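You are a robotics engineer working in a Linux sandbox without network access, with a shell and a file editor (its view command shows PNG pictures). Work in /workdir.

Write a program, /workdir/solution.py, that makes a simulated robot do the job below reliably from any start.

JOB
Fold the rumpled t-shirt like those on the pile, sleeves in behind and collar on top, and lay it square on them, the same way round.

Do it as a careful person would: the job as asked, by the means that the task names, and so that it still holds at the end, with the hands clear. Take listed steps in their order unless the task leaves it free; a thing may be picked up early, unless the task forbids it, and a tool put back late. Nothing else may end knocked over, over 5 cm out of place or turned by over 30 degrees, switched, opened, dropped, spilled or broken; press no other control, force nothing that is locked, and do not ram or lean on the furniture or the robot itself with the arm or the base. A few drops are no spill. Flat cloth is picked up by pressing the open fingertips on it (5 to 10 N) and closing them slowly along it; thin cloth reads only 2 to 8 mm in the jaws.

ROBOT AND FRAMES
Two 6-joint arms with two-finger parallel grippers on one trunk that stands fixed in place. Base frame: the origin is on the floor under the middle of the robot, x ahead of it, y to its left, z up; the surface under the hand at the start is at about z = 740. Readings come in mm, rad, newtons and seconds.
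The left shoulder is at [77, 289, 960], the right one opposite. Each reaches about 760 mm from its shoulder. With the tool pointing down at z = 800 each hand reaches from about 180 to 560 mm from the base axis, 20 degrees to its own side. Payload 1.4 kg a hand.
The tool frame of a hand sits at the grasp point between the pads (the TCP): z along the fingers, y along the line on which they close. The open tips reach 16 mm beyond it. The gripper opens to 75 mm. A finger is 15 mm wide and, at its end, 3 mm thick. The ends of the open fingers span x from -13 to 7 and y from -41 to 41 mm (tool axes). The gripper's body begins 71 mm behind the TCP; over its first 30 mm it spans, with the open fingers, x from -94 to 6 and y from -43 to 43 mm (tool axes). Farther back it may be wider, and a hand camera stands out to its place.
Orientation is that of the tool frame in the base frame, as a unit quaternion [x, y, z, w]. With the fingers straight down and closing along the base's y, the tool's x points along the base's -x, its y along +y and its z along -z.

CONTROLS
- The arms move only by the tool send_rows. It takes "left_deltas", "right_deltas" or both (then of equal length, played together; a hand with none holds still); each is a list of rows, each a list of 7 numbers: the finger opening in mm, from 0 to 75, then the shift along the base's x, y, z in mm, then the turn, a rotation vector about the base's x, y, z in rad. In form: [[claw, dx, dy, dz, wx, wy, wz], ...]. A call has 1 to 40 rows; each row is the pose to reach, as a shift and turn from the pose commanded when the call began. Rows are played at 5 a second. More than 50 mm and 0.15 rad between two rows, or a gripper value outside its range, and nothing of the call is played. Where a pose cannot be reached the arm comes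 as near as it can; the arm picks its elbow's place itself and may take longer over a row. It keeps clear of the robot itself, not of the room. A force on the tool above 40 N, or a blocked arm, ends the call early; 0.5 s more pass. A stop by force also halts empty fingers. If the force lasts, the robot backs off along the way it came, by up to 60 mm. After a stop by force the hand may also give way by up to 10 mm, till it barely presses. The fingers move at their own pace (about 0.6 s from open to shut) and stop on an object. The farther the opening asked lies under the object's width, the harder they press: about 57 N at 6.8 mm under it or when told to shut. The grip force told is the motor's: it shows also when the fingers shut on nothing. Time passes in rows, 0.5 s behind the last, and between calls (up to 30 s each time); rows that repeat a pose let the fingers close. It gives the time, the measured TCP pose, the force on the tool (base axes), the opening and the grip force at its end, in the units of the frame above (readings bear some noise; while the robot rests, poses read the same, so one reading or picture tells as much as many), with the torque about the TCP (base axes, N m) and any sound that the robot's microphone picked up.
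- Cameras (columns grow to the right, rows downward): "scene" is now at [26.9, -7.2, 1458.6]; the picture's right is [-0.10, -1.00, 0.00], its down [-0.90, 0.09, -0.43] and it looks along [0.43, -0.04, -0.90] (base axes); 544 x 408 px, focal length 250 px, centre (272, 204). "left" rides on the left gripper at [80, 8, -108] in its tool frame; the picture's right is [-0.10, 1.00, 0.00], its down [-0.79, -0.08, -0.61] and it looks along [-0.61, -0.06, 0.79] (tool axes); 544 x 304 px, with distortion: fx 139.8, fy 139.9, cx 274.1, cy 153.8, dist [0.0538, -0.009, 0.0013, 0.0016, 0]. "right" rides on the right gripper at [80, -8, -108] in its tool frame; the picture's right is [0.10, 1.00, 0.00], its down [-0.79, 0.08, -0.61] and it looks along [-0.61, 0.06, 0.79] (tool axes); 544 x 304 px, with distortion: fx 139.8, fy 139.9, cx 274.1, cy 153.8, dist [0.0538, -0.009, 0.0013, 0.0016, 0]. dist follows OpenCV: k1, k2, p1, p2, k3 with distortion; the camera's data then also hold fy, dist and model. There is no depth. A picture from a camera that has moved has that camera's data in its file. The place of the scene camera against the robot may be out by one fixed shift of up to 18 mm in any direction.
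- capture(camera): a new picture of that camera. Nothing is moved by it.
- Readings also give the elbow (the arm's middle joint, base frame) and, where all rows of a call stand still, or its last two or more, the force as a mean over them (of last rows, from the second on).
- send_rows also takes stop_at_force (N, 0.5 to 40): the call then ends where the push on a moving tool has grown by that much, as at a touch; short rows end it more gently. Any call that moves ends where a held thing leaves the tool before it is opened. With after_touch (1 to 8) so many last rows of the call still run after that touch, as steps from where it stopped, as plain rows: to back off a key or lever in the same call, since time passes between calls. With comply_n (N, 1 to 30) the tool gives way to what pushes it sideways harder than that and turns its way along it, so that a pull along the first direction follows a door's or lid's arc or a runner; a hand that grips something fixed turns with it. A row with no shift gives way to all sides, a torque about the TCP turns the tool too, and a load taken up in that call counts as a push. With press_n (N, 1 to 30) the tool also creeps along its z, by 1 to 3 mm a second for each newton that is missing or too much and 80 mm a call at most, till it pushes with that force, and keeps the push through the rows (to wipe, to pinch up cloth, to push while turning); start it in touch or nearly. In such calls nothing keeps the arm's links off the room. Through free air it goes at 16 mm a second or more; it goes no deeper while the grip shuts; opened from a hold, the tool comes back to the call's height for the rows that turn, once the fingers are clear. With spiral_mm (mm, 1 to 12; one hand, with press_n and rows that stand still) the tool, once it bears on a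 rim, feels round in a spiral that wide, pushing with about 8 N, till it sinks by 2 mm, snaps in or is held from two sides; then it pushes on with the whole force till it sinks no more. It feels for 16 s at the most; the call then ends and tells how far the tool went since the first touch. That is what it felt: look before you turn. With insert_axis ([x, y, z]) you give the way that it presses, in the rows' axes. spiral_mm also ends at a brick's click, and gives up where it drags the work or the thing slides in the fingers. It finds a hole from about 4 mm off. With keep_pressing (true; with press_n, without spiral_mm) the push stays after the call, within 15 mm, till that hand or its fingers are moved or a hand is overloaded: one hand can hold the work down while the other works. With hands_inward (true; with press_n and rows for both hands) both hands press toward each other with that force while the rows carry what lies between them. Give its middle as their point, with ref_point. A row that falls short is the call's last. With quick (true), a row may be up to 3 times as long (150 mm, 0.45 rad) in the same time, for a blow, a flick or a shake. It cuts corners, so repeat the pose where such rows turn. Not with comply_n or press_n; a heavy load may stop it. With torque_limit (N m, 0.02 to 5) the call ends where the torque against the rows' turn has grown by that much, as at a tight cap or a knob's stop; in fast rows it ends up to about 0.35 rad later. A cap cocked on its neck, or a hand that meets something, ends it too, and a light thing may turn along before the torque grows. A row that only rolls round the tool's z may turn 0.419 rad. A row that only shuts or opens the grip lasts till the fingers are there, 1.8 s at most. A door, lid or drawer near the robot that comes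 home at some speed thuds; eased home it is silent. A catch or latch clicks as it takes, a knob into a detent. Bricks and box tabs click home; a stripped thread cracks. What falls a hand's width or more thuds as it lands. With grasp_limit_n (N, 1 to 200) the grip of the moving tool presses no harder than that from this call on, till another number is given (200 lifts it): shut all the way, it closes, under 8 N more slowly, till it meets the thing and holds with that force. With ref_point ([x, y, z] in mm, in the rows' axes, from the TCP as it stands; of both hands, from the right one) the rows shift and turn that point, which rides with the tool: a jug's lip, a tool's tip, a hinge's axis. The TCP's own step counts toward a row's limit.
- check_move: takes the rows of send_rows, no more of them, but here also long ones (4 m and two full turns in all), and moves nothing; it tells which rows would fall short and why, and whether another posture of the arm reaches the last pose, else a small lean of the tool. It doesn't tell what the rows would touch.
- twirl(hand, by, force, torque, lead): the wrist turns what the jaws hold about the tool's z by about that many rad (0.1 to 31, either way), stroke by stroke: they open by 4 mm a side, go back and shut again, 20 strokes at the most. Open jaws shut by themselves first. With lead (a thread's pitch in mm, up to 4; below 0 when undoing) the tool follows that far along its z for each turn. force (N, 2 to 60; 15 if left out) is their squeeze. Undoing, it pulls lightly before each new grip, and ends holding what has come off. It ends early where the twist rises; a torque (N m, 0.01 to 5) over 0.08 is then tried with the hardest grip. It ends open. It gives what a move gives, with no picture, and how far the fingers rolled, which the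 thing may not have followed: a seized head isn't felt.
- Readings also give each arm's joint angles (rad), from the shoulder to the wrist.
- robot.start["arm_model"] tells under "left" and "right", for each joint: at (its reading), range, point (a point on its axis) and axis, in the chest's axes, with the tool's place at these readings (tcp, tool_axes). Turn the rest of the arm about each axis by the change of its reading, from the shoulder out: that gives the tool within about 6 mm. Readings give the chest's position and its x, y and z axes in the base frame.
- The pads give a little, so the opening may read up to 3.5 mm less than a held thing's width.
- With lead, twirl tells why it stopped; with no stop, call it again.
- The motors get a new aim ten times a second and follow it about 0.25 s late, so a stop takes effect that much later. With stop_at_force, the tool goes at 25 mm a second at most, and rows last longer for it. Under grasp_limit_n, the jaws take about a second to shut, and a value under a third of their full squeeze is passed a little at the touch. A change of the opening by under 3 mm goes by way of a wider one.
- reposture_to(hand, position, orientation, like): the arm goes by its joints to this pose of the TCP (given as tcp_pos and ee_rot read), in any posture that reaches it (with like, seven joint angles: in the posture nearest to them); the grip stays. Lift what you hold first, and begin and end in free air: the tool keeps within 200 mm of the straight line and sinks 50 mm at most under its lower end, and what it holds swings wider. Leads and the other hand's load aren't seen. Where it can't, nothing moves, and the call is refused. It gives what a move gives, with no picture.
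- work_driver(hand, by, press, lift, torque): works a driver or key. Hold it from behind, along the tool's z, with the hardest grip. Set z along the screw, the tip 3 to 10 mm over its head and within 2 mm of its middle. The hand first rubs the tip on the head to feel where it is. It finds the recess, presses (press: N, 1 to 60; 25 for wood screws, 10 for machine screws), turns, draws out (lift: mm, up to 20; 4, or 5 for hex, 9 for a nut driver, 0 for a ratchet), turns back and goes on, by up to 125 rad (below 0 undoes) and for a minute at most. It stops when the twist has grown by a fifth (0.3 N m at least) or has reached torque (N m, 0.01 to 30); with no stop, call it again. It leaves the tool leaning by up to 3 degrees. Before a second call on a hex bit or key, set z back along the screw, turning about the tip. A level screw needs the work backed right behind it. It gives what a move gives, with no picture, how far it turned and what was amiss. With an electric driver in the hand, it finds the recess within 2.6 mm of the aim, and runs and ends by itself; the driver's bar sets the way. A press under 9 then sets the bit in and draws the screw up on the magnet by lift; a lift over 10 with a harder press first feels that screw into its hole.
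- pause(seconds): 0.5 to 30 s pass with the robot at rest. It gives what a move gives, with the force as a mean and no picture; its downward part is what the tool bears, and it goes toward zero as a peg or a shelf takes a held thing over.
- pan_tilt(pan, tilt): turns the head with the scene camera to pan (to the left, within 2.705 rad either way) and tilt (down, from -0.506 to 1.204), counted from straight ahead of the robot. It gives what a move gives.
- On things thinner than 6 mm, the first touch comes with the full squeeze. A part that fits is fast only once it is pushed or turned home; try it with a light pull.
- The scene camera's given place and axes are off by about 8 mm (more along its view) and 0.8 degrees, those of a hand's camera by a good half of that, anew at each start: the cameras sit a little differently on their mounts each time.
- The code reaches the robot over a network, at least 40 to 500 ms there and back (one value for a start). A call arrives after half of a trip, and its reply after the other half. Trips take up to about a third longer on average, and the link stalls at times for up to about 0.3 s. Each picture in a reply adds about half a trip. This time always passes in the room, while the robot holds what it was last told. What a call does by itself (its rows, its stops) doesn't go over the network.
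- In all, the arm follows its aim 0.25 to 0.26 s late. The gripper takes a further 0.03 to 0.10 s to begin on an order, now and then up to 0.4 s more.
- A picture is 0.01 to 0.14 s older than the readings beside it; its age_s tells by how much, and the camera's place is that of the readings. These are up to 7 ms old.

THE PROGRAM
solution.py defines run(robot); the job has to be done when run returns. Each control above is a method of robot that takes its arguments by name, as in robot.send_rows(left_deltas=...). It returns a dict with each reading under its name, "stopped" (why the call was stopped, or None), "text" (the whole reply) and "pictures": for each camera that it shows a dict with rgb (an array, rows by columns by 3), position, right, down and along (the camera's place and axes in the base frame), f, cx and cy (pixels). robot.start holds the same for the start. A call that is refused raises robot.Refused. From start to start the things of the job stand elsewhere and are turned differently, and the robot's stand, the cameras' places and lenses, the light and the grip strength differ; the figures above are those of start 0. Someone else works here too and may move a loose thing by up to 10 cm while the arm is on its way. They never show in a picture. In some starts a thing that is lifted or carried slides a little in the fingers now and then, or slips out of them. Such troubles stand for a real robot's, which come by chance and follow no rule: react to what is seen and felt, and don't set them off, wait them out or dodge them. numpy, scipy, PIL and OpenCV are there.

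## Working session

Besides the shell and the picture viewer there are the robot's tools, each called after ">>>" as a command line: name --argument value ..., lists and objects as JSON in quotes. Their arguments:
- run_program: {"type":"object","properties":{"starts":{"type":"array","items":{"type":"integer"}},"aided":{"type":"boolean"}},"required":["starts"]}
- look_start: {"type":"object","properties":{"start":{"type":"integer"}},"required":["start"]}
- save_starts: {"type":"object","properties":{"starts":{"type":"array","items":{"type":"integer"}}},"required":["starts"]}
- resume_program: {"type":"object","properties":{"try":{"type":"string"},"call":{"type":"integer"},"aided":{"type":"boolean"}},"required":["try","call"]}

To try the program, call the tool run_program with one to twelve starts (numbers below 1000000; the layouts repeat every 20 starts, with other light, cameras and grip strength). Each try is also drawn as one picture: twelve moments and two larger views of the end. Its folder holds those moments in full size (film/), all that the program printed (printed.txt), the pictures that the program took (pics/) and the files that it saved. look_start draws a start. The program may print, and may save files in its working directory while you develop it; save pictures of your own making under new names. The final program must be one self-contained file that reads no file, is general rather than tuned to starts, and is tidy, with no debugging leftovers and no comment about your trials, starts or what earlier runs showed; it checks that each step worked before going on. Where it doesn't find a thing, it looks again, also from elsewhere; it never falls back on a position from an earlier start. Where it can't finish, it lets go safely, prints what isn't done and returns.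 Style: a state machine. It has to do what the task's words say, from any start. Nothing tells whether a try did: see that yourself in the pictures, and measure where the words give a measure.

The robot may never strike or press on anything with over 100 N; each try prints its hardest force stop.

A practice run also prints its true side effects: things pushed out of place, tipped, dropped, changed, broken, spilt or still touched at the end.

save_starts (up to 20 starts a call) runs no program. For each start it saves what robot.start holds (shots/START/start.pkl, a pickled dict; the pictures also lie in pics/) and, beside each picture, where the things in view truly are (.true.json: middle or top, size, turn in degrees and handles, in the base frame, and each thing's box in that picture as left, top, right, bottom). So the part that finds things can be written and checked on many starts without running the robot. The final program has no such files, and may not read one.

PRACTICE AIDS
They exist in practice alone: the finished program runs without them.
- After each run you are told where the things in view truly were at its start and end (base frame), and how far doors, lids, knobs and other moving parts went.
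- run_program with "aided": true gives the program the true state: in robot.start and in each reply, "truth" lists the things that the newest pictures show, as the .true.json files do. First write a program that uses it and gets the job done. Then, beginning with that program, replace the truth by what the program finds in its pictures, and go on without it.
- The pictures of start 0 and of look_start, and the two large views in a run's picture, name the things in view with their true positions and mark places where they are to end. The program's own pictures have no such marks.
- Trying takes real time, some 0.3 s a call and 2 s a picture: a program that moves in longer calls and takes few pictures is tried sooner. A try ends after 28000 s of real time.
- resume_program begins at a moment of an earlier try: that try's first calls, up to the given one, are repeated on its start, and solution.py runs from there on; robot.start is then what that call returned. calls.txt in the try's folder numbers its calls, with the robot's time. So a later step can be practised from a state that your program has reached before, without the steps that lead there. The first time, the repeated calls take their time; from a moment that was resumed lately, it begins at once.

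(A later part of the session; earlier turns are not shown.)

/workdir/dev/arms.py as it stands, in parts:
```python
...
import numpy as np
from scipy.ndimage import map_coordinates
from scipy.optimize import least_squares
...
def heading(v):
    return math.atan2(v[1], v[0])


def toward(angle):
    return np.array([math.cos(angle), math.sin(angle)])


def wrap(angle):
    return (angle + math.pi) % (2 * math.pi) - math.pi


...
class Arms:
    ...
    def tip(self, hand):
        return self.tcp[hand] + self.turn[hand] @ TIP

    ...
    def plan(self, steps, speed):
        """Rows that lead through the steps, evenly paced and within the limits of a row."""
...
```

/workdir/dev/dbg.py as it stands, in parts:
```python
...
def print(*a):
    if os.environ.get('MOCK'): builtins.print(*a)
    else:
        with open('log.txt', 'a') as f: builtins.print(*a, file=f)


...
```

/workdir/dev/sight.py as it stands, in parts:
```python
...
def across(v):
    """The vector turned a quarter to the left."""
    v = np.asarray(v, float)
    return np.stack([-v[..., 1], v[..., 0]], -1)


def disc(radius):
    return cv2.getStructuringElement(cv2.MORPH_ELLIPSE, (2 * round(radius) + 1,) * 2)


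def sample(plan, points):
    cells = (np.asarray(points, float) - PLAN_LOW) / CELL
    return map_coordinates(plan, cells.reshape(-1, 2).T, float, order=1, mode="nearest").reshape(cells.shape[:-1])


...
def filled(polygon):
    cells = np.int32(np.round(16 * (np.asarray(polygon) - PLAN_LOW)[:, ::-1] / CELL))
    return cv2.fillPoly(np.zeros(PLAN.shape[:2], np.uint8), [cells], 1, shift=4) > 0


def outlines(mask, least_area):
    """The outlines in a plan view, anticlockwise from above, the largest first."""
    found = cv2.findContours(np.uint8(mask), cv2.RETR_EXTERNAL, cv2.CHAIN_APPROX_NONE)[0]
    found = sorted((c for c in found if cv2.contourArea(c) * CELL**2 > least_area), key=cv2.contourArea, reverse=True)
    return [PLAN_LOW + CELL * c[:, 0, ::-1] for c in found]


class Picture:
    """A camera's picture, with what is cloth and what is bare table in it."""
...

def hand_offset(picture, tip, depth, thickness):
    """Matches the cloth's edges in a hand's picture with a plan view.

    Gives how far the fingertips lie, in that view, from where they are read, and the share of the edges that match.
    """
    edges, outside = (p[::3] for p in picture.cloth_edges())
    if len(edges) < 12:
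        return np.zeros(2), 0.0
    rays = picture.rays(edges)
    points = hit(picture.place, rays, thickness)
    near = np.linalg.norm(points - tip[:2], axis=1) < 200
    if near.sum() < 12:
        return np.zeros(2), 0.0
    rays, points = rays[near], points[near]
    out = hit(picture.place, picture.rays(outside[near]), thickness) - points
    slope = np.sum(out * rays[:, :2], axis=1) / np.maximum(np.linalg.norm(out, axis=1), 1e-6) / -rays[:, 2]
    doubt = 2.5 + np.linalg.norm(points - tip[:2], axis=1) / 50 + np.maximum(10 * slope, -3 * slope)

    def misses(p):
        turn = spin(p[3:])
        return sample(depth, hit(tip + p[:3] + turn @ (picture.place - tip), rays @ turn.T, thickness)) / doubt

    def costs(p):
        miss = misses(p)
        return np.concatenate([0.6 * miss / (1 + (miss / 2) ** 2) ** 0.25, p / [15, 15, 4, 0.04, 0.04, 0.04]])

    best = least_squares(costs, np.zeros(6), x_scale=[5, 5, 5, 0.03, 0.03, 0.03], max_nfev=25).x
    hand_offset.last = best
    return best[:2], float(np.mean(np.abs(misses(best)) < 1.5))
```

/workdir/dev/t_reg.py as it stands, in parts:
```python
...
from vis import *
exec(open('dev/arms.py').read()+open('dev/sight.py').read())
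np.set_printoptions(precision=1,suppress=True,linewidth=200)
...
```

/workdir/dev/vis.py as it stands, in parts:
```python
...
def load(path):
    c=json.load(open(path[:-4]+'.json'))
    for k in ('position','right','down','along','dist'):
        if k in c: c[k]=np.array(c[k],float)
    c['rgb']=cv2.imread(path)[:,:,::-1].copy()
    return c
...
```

View /workdir/view/b.png

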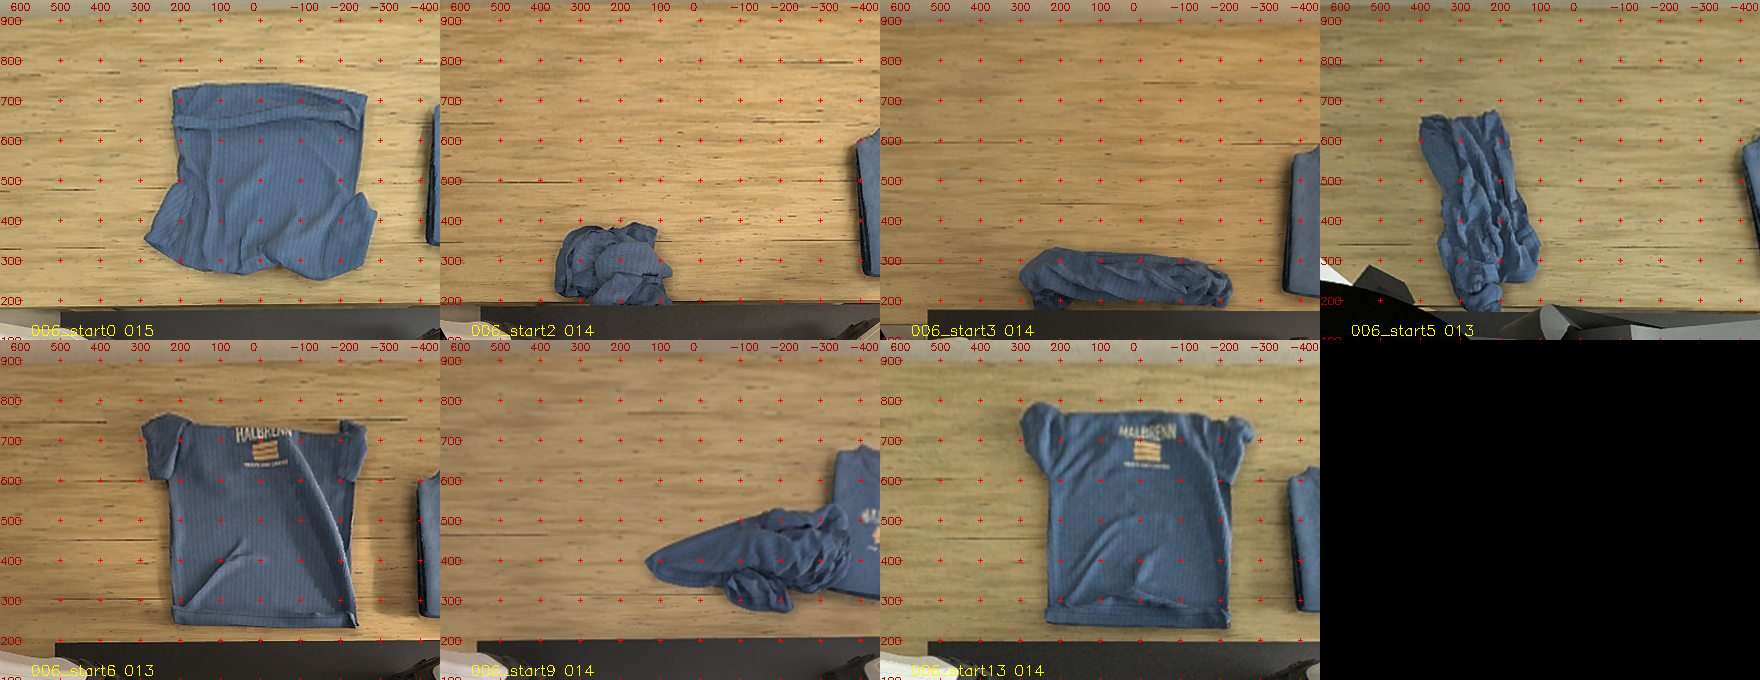

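View /workdir/view/a.png

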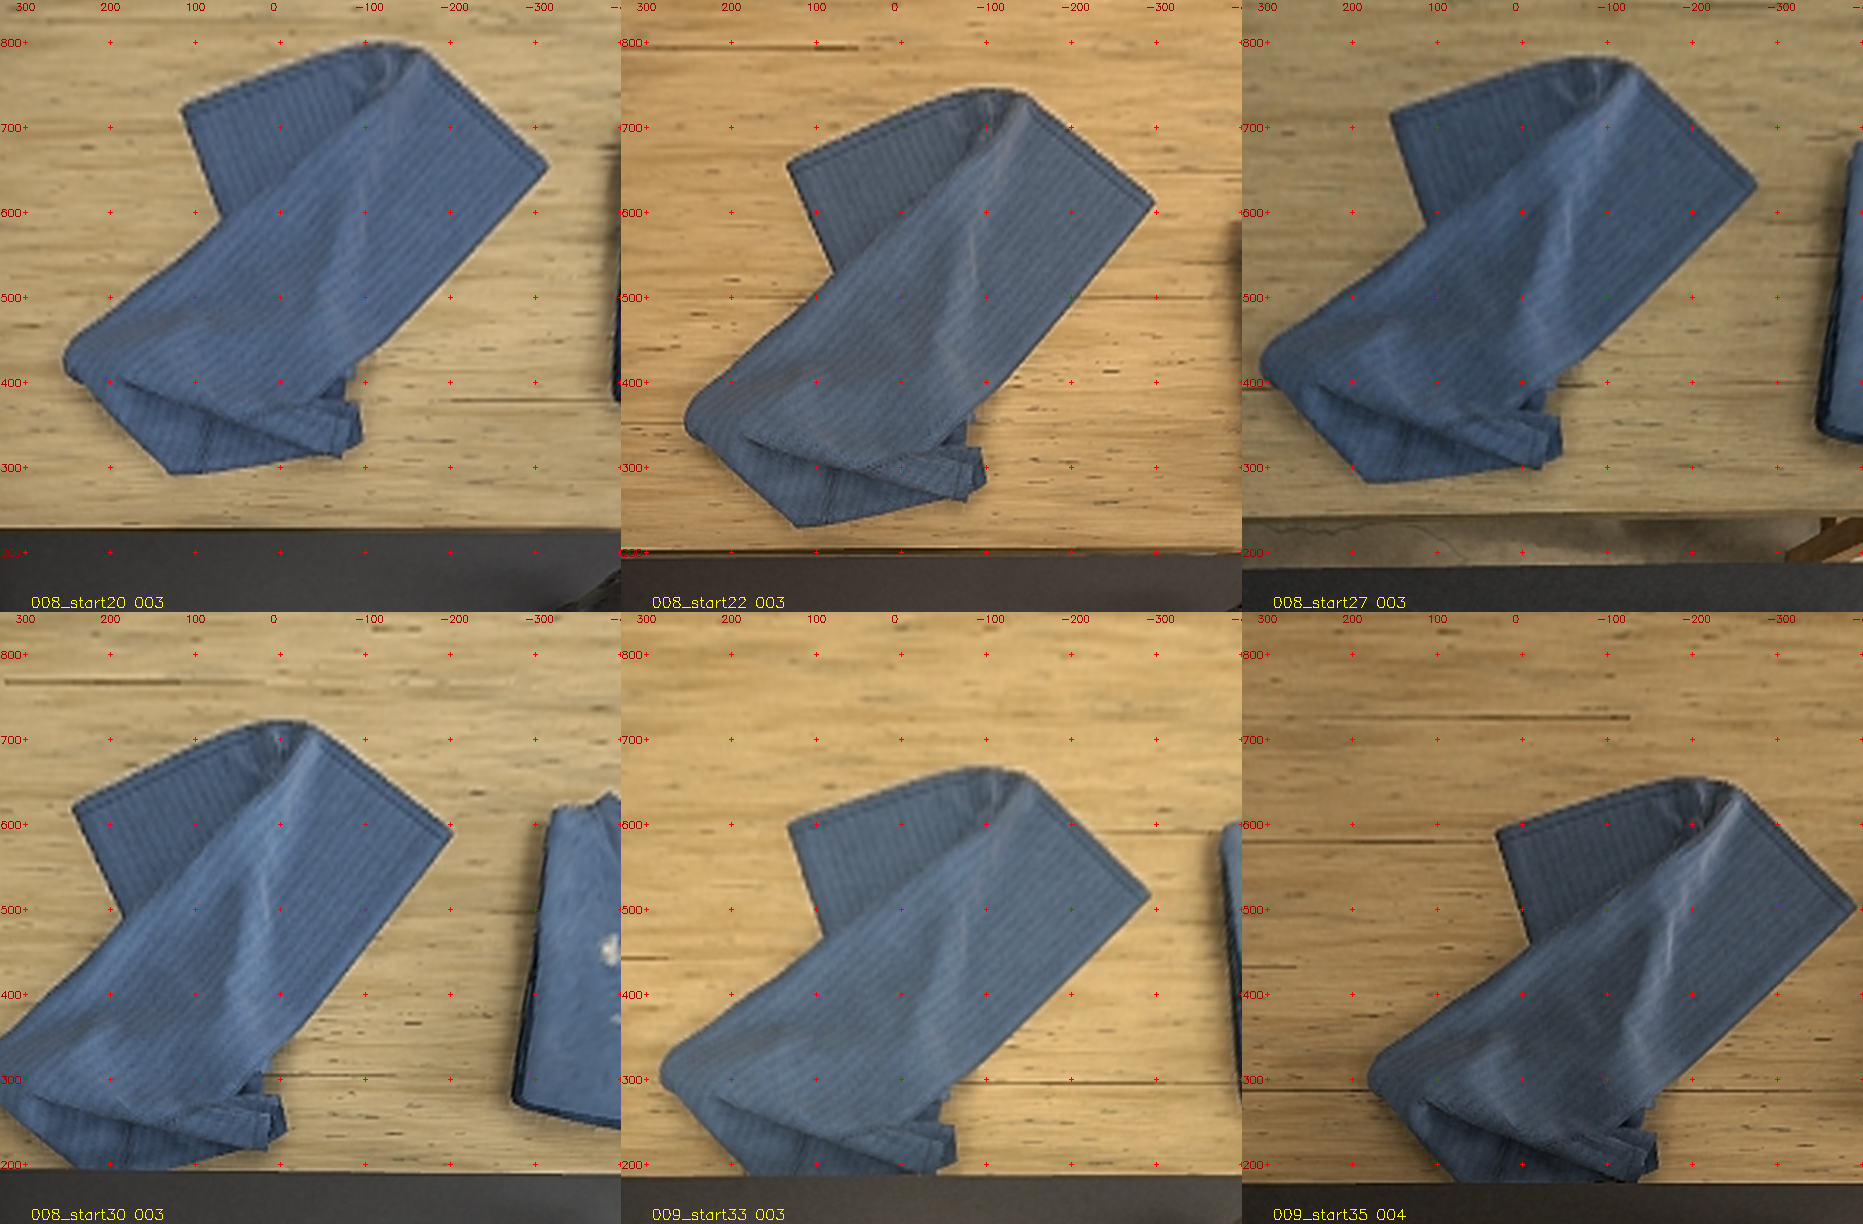

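```bash
cd /workdir; for k in 0 6 13; do grep -h truth runs/006_start$k/*.txt | tail -1 | cut -c1-200; done; for k in 1 2 7 8 11 12; do grep -h truth runs/007_start$k/log.txt | tail -2 | cut -c1-200; done; python3 dev/last.py 006 -i=-1 -n 3 -s 0.85 -r 200,850,-330,350 -k 0,6,13; cp view/a.png view/b.png; python3 dev/last.py 007 -i=-1 -n 2 -s 1.15 -r 370,880,-300,500 -k 2,7,8,11
```

```text
  truth [[654, 225, 762], [660, -237, 757], [339, -207, 741], [342, 253, 756]] neck [289, 18, 742] open 0.64 top 789.0 {}
  truth [[271, 210, 753], [237, -228, 750], [727, -228, 746], [736, 267, 747]] neck [564, 6, 742] open 0.67 top 782.0 {}
  truth [[263, 221, 742], [242, -239, 759], [724, -258, 758], [743, 265, 755]] neck [654, -36, 742] open 0.71 top 783.0 {}
  truth [[335, -188, 957], [277, -207, 1384], [222, 316, 1247], [304, 346, 885]] neck [232, 426, 1246] open 0.16 top 1412.0 {}
  truth [[524, -190, 742], [754, -254, 753], [698, 285, 745], [437, 341, 742]] neck [741, 367, 744] open 0.64 top 794.0 {}
  truth [[275, -178, 966], [253, -195, 1388], [247, 330, 1231], [306, 361, 898]] neck [257, 440, 1259] open 0.14 top 1412.0 {}
  truth [[492, -199, 742], [755, -251, 760], [699, 293, 746], [447, 344, 750]] neck [717, 383, 765] open 0.62 top 798.0 {}
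  truth [[308, -198, 969], [273, -202, 1389], [237, 332, 1272], [274, 336, 876]] neck [221, 435, 1230] open 0.13 top 1421.0 {}
  truth [[504, -209, 742], [772, -244, 762], [720, 298, 745], [417, 321, 747]] neck [714, 430, 742] open 0.67 top 790.0 {}
  truth [[278, -194, 968], [234, -191, 1405], [217, 313, 1248], [310, 340, 884]] neck [243, 435, 1240] open 0.14 top 1426.0 {}
  truth [[500, -208, 742], [764, -236, 770], [676, 288, 756], [420, 333, 755]] neck [694, 421, 749] open 0.62 top 806.0 {}
  truth [[292, -214, 977], [254, -207, 1401], [240, 331, 1242], [307, 317, 870]] neck [235, 425, 1223] open 0.15 top 1418.0 {}
  truth [[522, -222, 742], [752, -255, 756], [698, 297, 745], [410, 310, 745]] neck [744, 430, 742] open 0.63 top 807.0 {}
  truth [[288, -199, 978], [259, -208, 1406], [239, 329, 1256], [315, 329, 890]] neck [250, 436, 1243] open 0.14 top 1422.0 {}
  truth [[501, -216, 742], [774, -246, 758], [721, 306, 746], [416, 323, 748]] neck [714, 435, 744] open 0.65 top 790.0 {}
```

View /workdir/view/b.png

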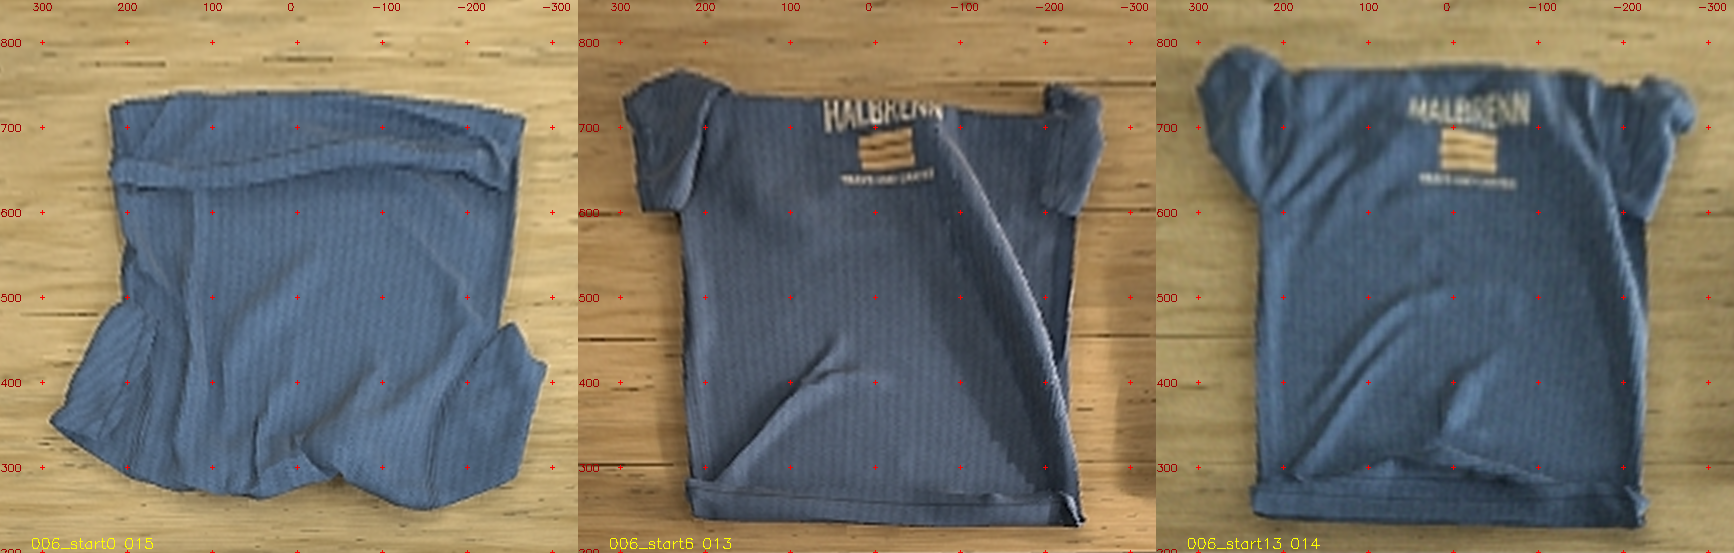

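View /workdir/view/a.png

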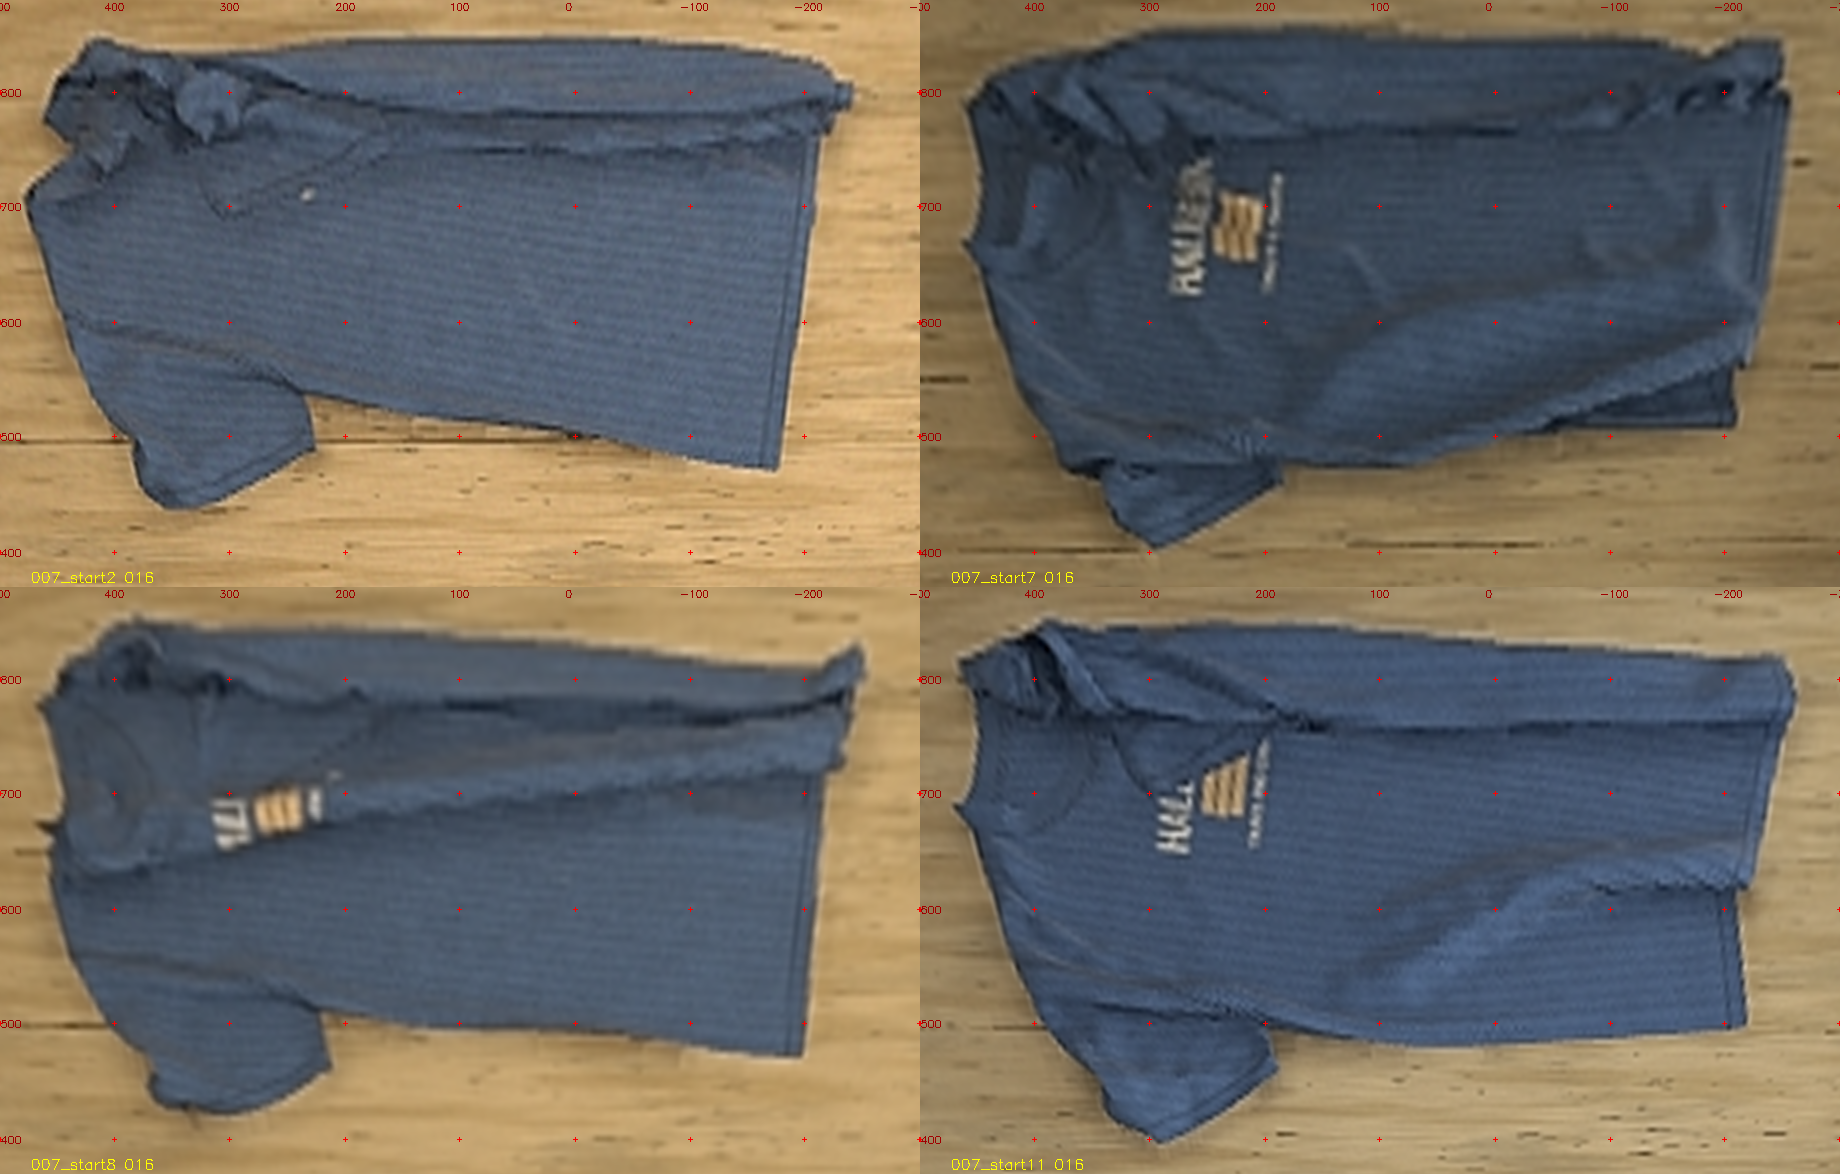

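```bash
cd /workdir; python3 - <<'E'
s=open('dev/sight.py').read()
s=s.replace('def hand_offset(picture, tip, depth, thickness):','def hand_offset(picture, tip, depth, thickness, guess):')
s=s.replace("    near = np.linalg.norm(points - tip[:2], axis=1) < 200\n","    near = (np.linalg.norm(points - tip[:2], axis=1) < 230) & (sample(depth, points + guess) > -55)\n")
s=s.replace("p / [15, 15, 4, 0.04, 0.04, 0.04]])","(p - first) / [12, 12, 3, 0.03, 0.03, 0.03]])")
s=s.replace("    best = least_squares(costs, np.zeros(6),","    first = np.concatenate([guess, np.zeros(4)])\n    best = least_squares(costs, first,")
open('dev/sight.py','w').write(s)
E
cat > dev/shapes.py <<'E'


class Offsets:
    """Learns, from the hand cameras, where in the scene camera's plan view a hand truly is."""

    def __init__(self):
        self.places, self.found = [], []

    @staticmethod
    def kinship(a, b):
        (hand_a, p), (hand_b, q) = a, b
        camera = 20.0**2 + 0.02**2 * (p - [450, 0]) @ (q - [450, 0])
        return camera + (hand_a == hand_b) * (4.0**2 + 5.0**2 * math.exp(-np.sum((p - q) ** 2) / 200.0**2))

    def add(self, hand, point, offset):
        self.places.append((hand, np.array(point[:2])))
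        self.found.append(offset)

    def get(self, hand, point):
        if not self.places:
            return np.zeros(2)
        among = np.array([[self.kinship(a, b) for a in self.places] for b in self.places])
        to_point = np.array([self.kinship(a, (hand, np.array(point[:2]))) for a in self.places])
        return to_point @ np.linalg.solve(among + 4.0**2 * np.eye(len(among)), np.array(self.found))


# ---------------------------------------------------------------- shapes

@dataclass
class Box:
    """A rectangle on the table; its length lies along the heading yaw."""
    centre: np.ndarray
    yaw: float
    length: float
    width: float

    def point(self, ahead, left):
        return self.centre + ahead * toward(self.yaw) + left * across(toward(self.yaw))

    def local(self, points):
        return (points - self.centre) @ np.array([toward(self.yaw), across(toward(self.yaw))]).T

    def corners(self, margin=0.0):
        return np.array([self.point(a * (self.length / 2 + margin), b * (self.width / 2 + margin))
                         for a, b in ((1, 1), (-1, 1), (-1, -1), (1, -1))])


def fit_box(outline, yaw):
    """The rectangle that runs along most of an outline, its length nearest to the heading yaw."""
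    turned = math.radians(cv2.minAreaRect(np.float32(outline))[2])
    yaw += wrap(4 * (turned - yaw)) / 4
    rough = Box(outline.mean(axis=0), yaw, 0, 0)
    low, high = np.percentile(rough.local(outline), [7, 93], axis=0)

    def misses(p):
        return (np.abs(Box(p[:2], *p[2:]).local(outline)) - p[3:] / 2).max(axis=1)

    p = least_squares(misses, [*rough.point(*(low + high) / 2), yaw, *(high - low)],
                      loss="cauchy", f_scale=6.0, x_scale=[1, 1, 0.005, 1, 1]).x
    return Box(p[:2], *p[2:])


def evenly(outline):
    """The outline with a point for each mm."""
    closed = gaussian_filter1d(outline, 1.0, axis=0, mode="wrap")[[*range(len(outline)), 0]]
    way = np.concatenate([[0], np.cumsum(np.linalg.norm(np.diff(closed, axis=0), axis=1))])
    return np.column_stack([np.interp(np.arange(way[-1]), way, c) for c in closed.T])


def fit_line(points):
    """A point on the line, its direction from the first point to the last, and how far the points stray."""
    middle = points.mean(axis=0)
    direction = np.linalg.svd(points - middle, full_matrices=False)[2][0]
    direction *= np.sign(direction @ (points[-1] - points[0]))
    return middle, direction, float(np.std((points - middle) @ across(direction)))


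def crossing(p, d, q, e):
    return p + d * ((q - p) @ across(e)) / (d @ across(e))


@dataclass
class Side:
    """A side of the shirt: its hem corner and the directions up the side seam and into the cloth."""
    corner: np.ndarray
    up: np.ndarray
    inward: np.ndarray
    stray: float
    beyond: np.ndarray  # the outline from the corner on, up the seam and round the sleeve


def find_sides(outline):
    """The square corners of an outline from which a straight edge as long as a side seam starts, straightest first."""
    line, sides = evenly(outline), []
    before, after = line - np.roll(line, 35, 0), np.roll(line, -35, 0) - line
    bend = np.arctan2(np.sum(across(before) * after, axis=1), np.sum(before * after, axis=1))
    for i in np.flatnonzero((bend > 1.0) & (bend == maximum_filter1d(bend, 71, mode="wrap"))):
        for way in (1, -1):
            path = line[(i + way * np.arange(len(line))) % len(line)]
            hem, foot, seam = fit_line(path[-8:-50:-1]), fit_line(path[8:80]), fit_line(path[10:310])
            if abs(hem[1] @ foot[1]) < 0.45:
                sides.append(Side(crossing(*hem[:2], *foot[:2]), seam[1], way * across(seam[1]), seam[2], path))
    return sorted(sides, key=lambda side: side.stray)


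def find_pile(picture):
    """The top shirt of the pile: the patch of cloth that fills a rectangle of the size of a folded shirt."""
    both = (picture.plan(picture.cloth, PILE_HEIGHT - 5, -1) > 0) & (picture.plan(picture.cloth, 5, -1) > 0)
    both = cv2.morphologyEx(np.uint8(both), cv2.MORPH_OPEN, disc(6))
    for outline in outlines(both, 50000):
        box = fit_box(outline, 0.0)
        if box.length < 450 and box.width < 350 and (np.abs(box.local(outline)) - [box.length / 2, box.width / 2]).max() < 25:
            return box
    return None


PILE_HEIGHT = 39.0
E
sed -i 's/^from scipy.ndimage import map_coordinates/from scipy.ndimage import gaussian_filter1d, map_coordinates, maximum_filter1d/' dev/arms.py
cat > dev/t_side.py <<'E'
import sys,re;sys.path.insert(0,'dev')
from vis import *
exec(open('dev/arms.py').read()+open('dev/sight.py').read()+open('dev/shapes.py').read())
np.set_printoptions(precision=1,suppress=True,linewidth=200)
for d in sorted(glob.glob('runs/00[789]*')):
    ps=sorted(glob.glob(d+'/pics/*_scene.png'))
    if len(ps)<2: continue
    S=Picture(load(ps[-1 if '007' in d else 1]));m=S.plan(S.cloth,3,-1)>0
    p=find_pile(S)
    o=outlines(m&~filled(p.corners(45)),20000)[0]
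    print(d[5:],p.centre,round(np.degrees(p.yaw),1),round(p.length),round(p.width),'|',*[f'{s.corner} {np.degrees(heading(s.up)):.0f} {np.degrees(heading(s.inward)):.0f} {s.stray:.1f};' for s in find_sides(o)[:3]])
E
python3 dev/t_side.py; grep -h PILE runs/00[89]*/log.txt | cut -c38-115
```

```text
007_start1 [ 433.6 -583.7] -4.7 350 280 | [ 480.3 -206.7] 92 2 3.1; [ 480.4 -204.9] -16 74 4.5;
007_start11 [ 452.3 -560.3] -1.0 344 273 | [ 817.  -255.2] 86 176 1.0; [ 496.9 -219.6] 93 3 1.1; [ 819.9 -262.5] 169 79 4.8;
007_start12 [ 500.3 -500.5] -5.9 332 267 | [ 463.8 -212.1] 85 -5 2.2; [ 464.6 -212.6] -3 87 2.5; [793.6 449.9] -88 -178 4.7;
007_start14 [ 459.2 -574. ] 0.4 340 268 | [ 829.5 -258.3] 85 175 1.8; [ 479.3 -194.9] 83 -7 3.2; [ 480.8 -194.7] -9 81 3.8;
007_start16 [ 447.  -556.6] -4.9 347 277 | [ 489.8 -199.1] -11 79 2.6; [ 489.6 -199.1] 86 -4 3.3; [ 833.6 -277.2] 168 78 3.4;
007_start18 [ 488.7 -546.6] 4.7 340 267 | [874.2 402.2] -92 178 2.3; [ 508.7 -208.6] 90 -0 2.4; [ 509.3 -209. ] -12 78 5.3;
007_start2 [ 431.2 -531.6] 3.5 343 271 | [ 469.9 -175.3] -8 82 1.3; [ 469.3 -175.3] 80 -10 2.4; [ 802.9 -240.2] 171 81 3.2;
007_start4 [ 489.1 -549.3] -10.6 338 273 | [ 481.1 -213.8] 84 -6 1.7; [ 481.7 -213.5] -8 82 7.3;
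007_start7 [ 493.1 -494.8] -7.6 341 272 | [ 849.3 -247.4] 88 178 3.5; [ 508.8 -207. ] 97 7 4.7; [ 508.3 -198.1] -10 80 4.8;
007_start8 [ 445.6 -543.6] -4.0 342 272 | [ 469.8 -197.8] 84 -6 3.2; [ 471.2 -197.4] -7 83 4.2; [429.7 363.8] -63 27 15.5;
008_start20 [ 526.1 -533.6] -3.5 337 268 | [ 655.2 -317.8] 136 46 1.0; [723.6 117.4] -76 -166 7.8; [428.2 266.8] -45 -135 12.1;
008_start21 [ 469.7 -569.7] -5.2 349 276 | [ 674.  -315.3] 139 49 0.6; [726.6 131.6] -73 -163 7.4; [413.5 272.7] -45 -135 9.6;
008_start22 [ 433. -544.] 3.4 337 265 | [ 614.  -299.3] 140 50 0.7; [658.7 134.4] -74 -164 8.2; [353.9 266.7] -43 -133 11.4;
008_start23 [ 366.6 -516.5] -4.7 348 277 | [ 489.7 -277.9] 127 37 0.8; [629.3 146.5] -85 -175 7.0; [357.3 349.9] -56 -146 10.1;
008_start24 [ 496.7 -522.9] -10.4 333 267 | [ 582.4 -302.4] 136 46 0.9; [657.8 129.6] -77 -167 7.7; [359.2 284.4] -48 -138 9.9;
008_start25 [ 472.9 -576.2] 12.2 352 281 | [ 591.8 -335.4] 136 46 0.7; [658.1 108. ] -75 -165 7.1; [355.  262.5] -47 -137 10.3;
008_start26 [ 420.5 -550.6] 1.5 344 273 | [ 552.3 -328.4] 137 47 0.7; [618.1 108.1] -76 -166 7.8; [318.1 258.1] -46 -136 11.0;
008_start27 [ 480.  -497.6] -7.5 337 271 | [ 631.7 -278.9] 134 44 1.0; [716.8 156.1] -78 -168 7.5; [423.4 320.5] -49 -139 10.2;
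008_start28 [ 474.8 -567.6] -4.3 346 275 | [ 626.3 -343.4] 134 44 0.7; [713.2  95.8] -78 -168 7.4; [414.  259.4] -49 -139 9.6;
008_start29 [ 448.9 -488.5] -7.4 334 266 | [ 562.1 -283.5] 136 46 0.8; [630.5 149.9] -77 -167 8.1; [239.2 -70.8] -38 52 11.7;
008_start30 [ 415.3 -429.8] -8.2 351 276 | [ 590.2 -204. ] 142 52 0.6; [622.1 244.8] -71 -161 7.5; [303.4 371.4] -41 -131 10.4;
008_start31 [ 439.4 -586.9] -1.1 345 272 | [ 543.6 -328.4] 128 38 0.8; [675.6 100.2] -84 -174 7.2; [397.7 297.2] -55 -145 10.2;
009_start32 [ 525.4 -524.9] -6.9 342 273 | [ 624.5 -302.8] 133 43 0.9; [718.8 132.9] -79 -169 7.2; [424.5 303.5] -50 -140 9.6;
009_start33 [ 433.5 -519. ] 4.9 337 265 | [ 517.3 -294.9] 134 44 0.6; [601.1 133.7] -79 -169 8.3; [217.1 -76.9] 91 1 10.0;
009_start34 [ 476.1 -600.8] 0.8 345 277 | [ 564.2 -349.1] 132 42 0.7; [663.6  79.5] -80 -170 7.5; [377.5 253.6] -51 -141 10.9;
009_start35 [ 381.2 -622.3] -6.4 336 267 | [ 504.1 -394.1] 133 43 0.8; [592.1  30.6] -80 -170 8.1; [304.9 194.2] -49 -139 11.6;
009_start36 [ 426.8 -538.9] -5.2 339 270 | [ 623.6 -285.8] 140 50 0.7; [663.  155.7] -72 -162 7.3; [353.6 286.7] -43 -133 9.8;
009_start37 [ 390.3 -513.6] -0.3 337 265 | [ 551.9 -311.9] 128 38 0.9; [678.4 106.8] -85 -175 8.1; [407.6 297. ] -54 -144 11.5;
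009_start38 [ 494.8 -556.1] 5.6 336 265 | [ 600.5 -328.1] 134 44 0.7; [688.4 100. ] -79 -169 7.9; [ 286.1 -101.1] -40 50 11.4;
009_start39 [ 407.2 -547.1] 3.4 345 271 | [ 569.9 -307.2] 135 45 0.8; [644.7 127.3] -77 -167 7.8; [346.  281.4] -48 -138 9.5;
'centre': [506.0, -534.0, 769.0], 'size': [286.0, 372.0, 20.0], 'yaw': -92.0, 
'centre': [446.0, -553.0, 769.0], 'size': [286.0, 372.0, 20.0], 'yaw': -94.0, 
'centre': [437.0, -541.0, 769.0], 'size': [286.0, 372.0, 20.0], 'yaw': -85.0, 
'centre': [393.0, -491.0, 769.0], 'size': [286.0, 372.0, 20.0], 'yaw': -93.0, 
'centre': [512.0, -533.0, 769.0], 'size': [286.0, 372.0, 20.0], 'yaw': -99.0, 
'centre': [463.0, -537.0, 769.0], 'size': [286.0, 372.0, 20.0], 'yaw': -76.0, 
'centre': [422.0, -524.0, 769.0], 'size': [286.0, 372.0, 20.0], 'yaw': -87.0, 
'centre': [488.0, -488.0, 769.0], 'size': [286.0, 372.0, 20.0], 'yaw': -97.0, 
'centre': [467.0, -541.0, 769.0], 'size': [286.0, 372.0, 20.0], 'yaw': -92.0, 
'centre': [462.0, -475.0, 769.0], 'size': [286.0, 372.0, 20.0], 'yaw': -96.0, 
'centre': [419.0, -412.0, 769.0], 'size': [286.0, 372.0, 20.0], 'yaw': -96.0, 
'centre': [467.0, -554.0, 769.0], 'size': [286.0, 372.0, 20.0], 'yaw': -89.0, 
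'centre': [525.0, -498.0, 769.0], 'size': [286.0, 372.0, 20.0], 'yaw': -95.0, 
'centre': [445.0, -521.0, 769.0], 'size': [286.0, 372.0, 20.0], 'yaw': -84.0, 
'centre': [469.0, -559.0, 769.0], 'size': [286.0, 372.0, 20.0], 'yaw': -88.0, 
'centre': [404.0, -613.0, 769.0], 'size': [286.0, 372.0, 20.0], 'yaw': -95.0, 
'centre': [455.0, -525.0, 769.0], 'size': [286.0, 372.0, 20.0], 'yaw': -94.0, 
'centre': [422.0, -514.0, 769.0], 'size': [286.0, 372.0, 20.0], 'yaw': -89.0, 
'centre': [501.0, -540.0, 769.0], 'size': [286.0, 372.0, 20.0], 'yaw': -83.0, 
'centre': [409.0, -546.0, 769.0], 'size': [286.0, 372.0, 20.0], 'yaw': -85.0, 
```

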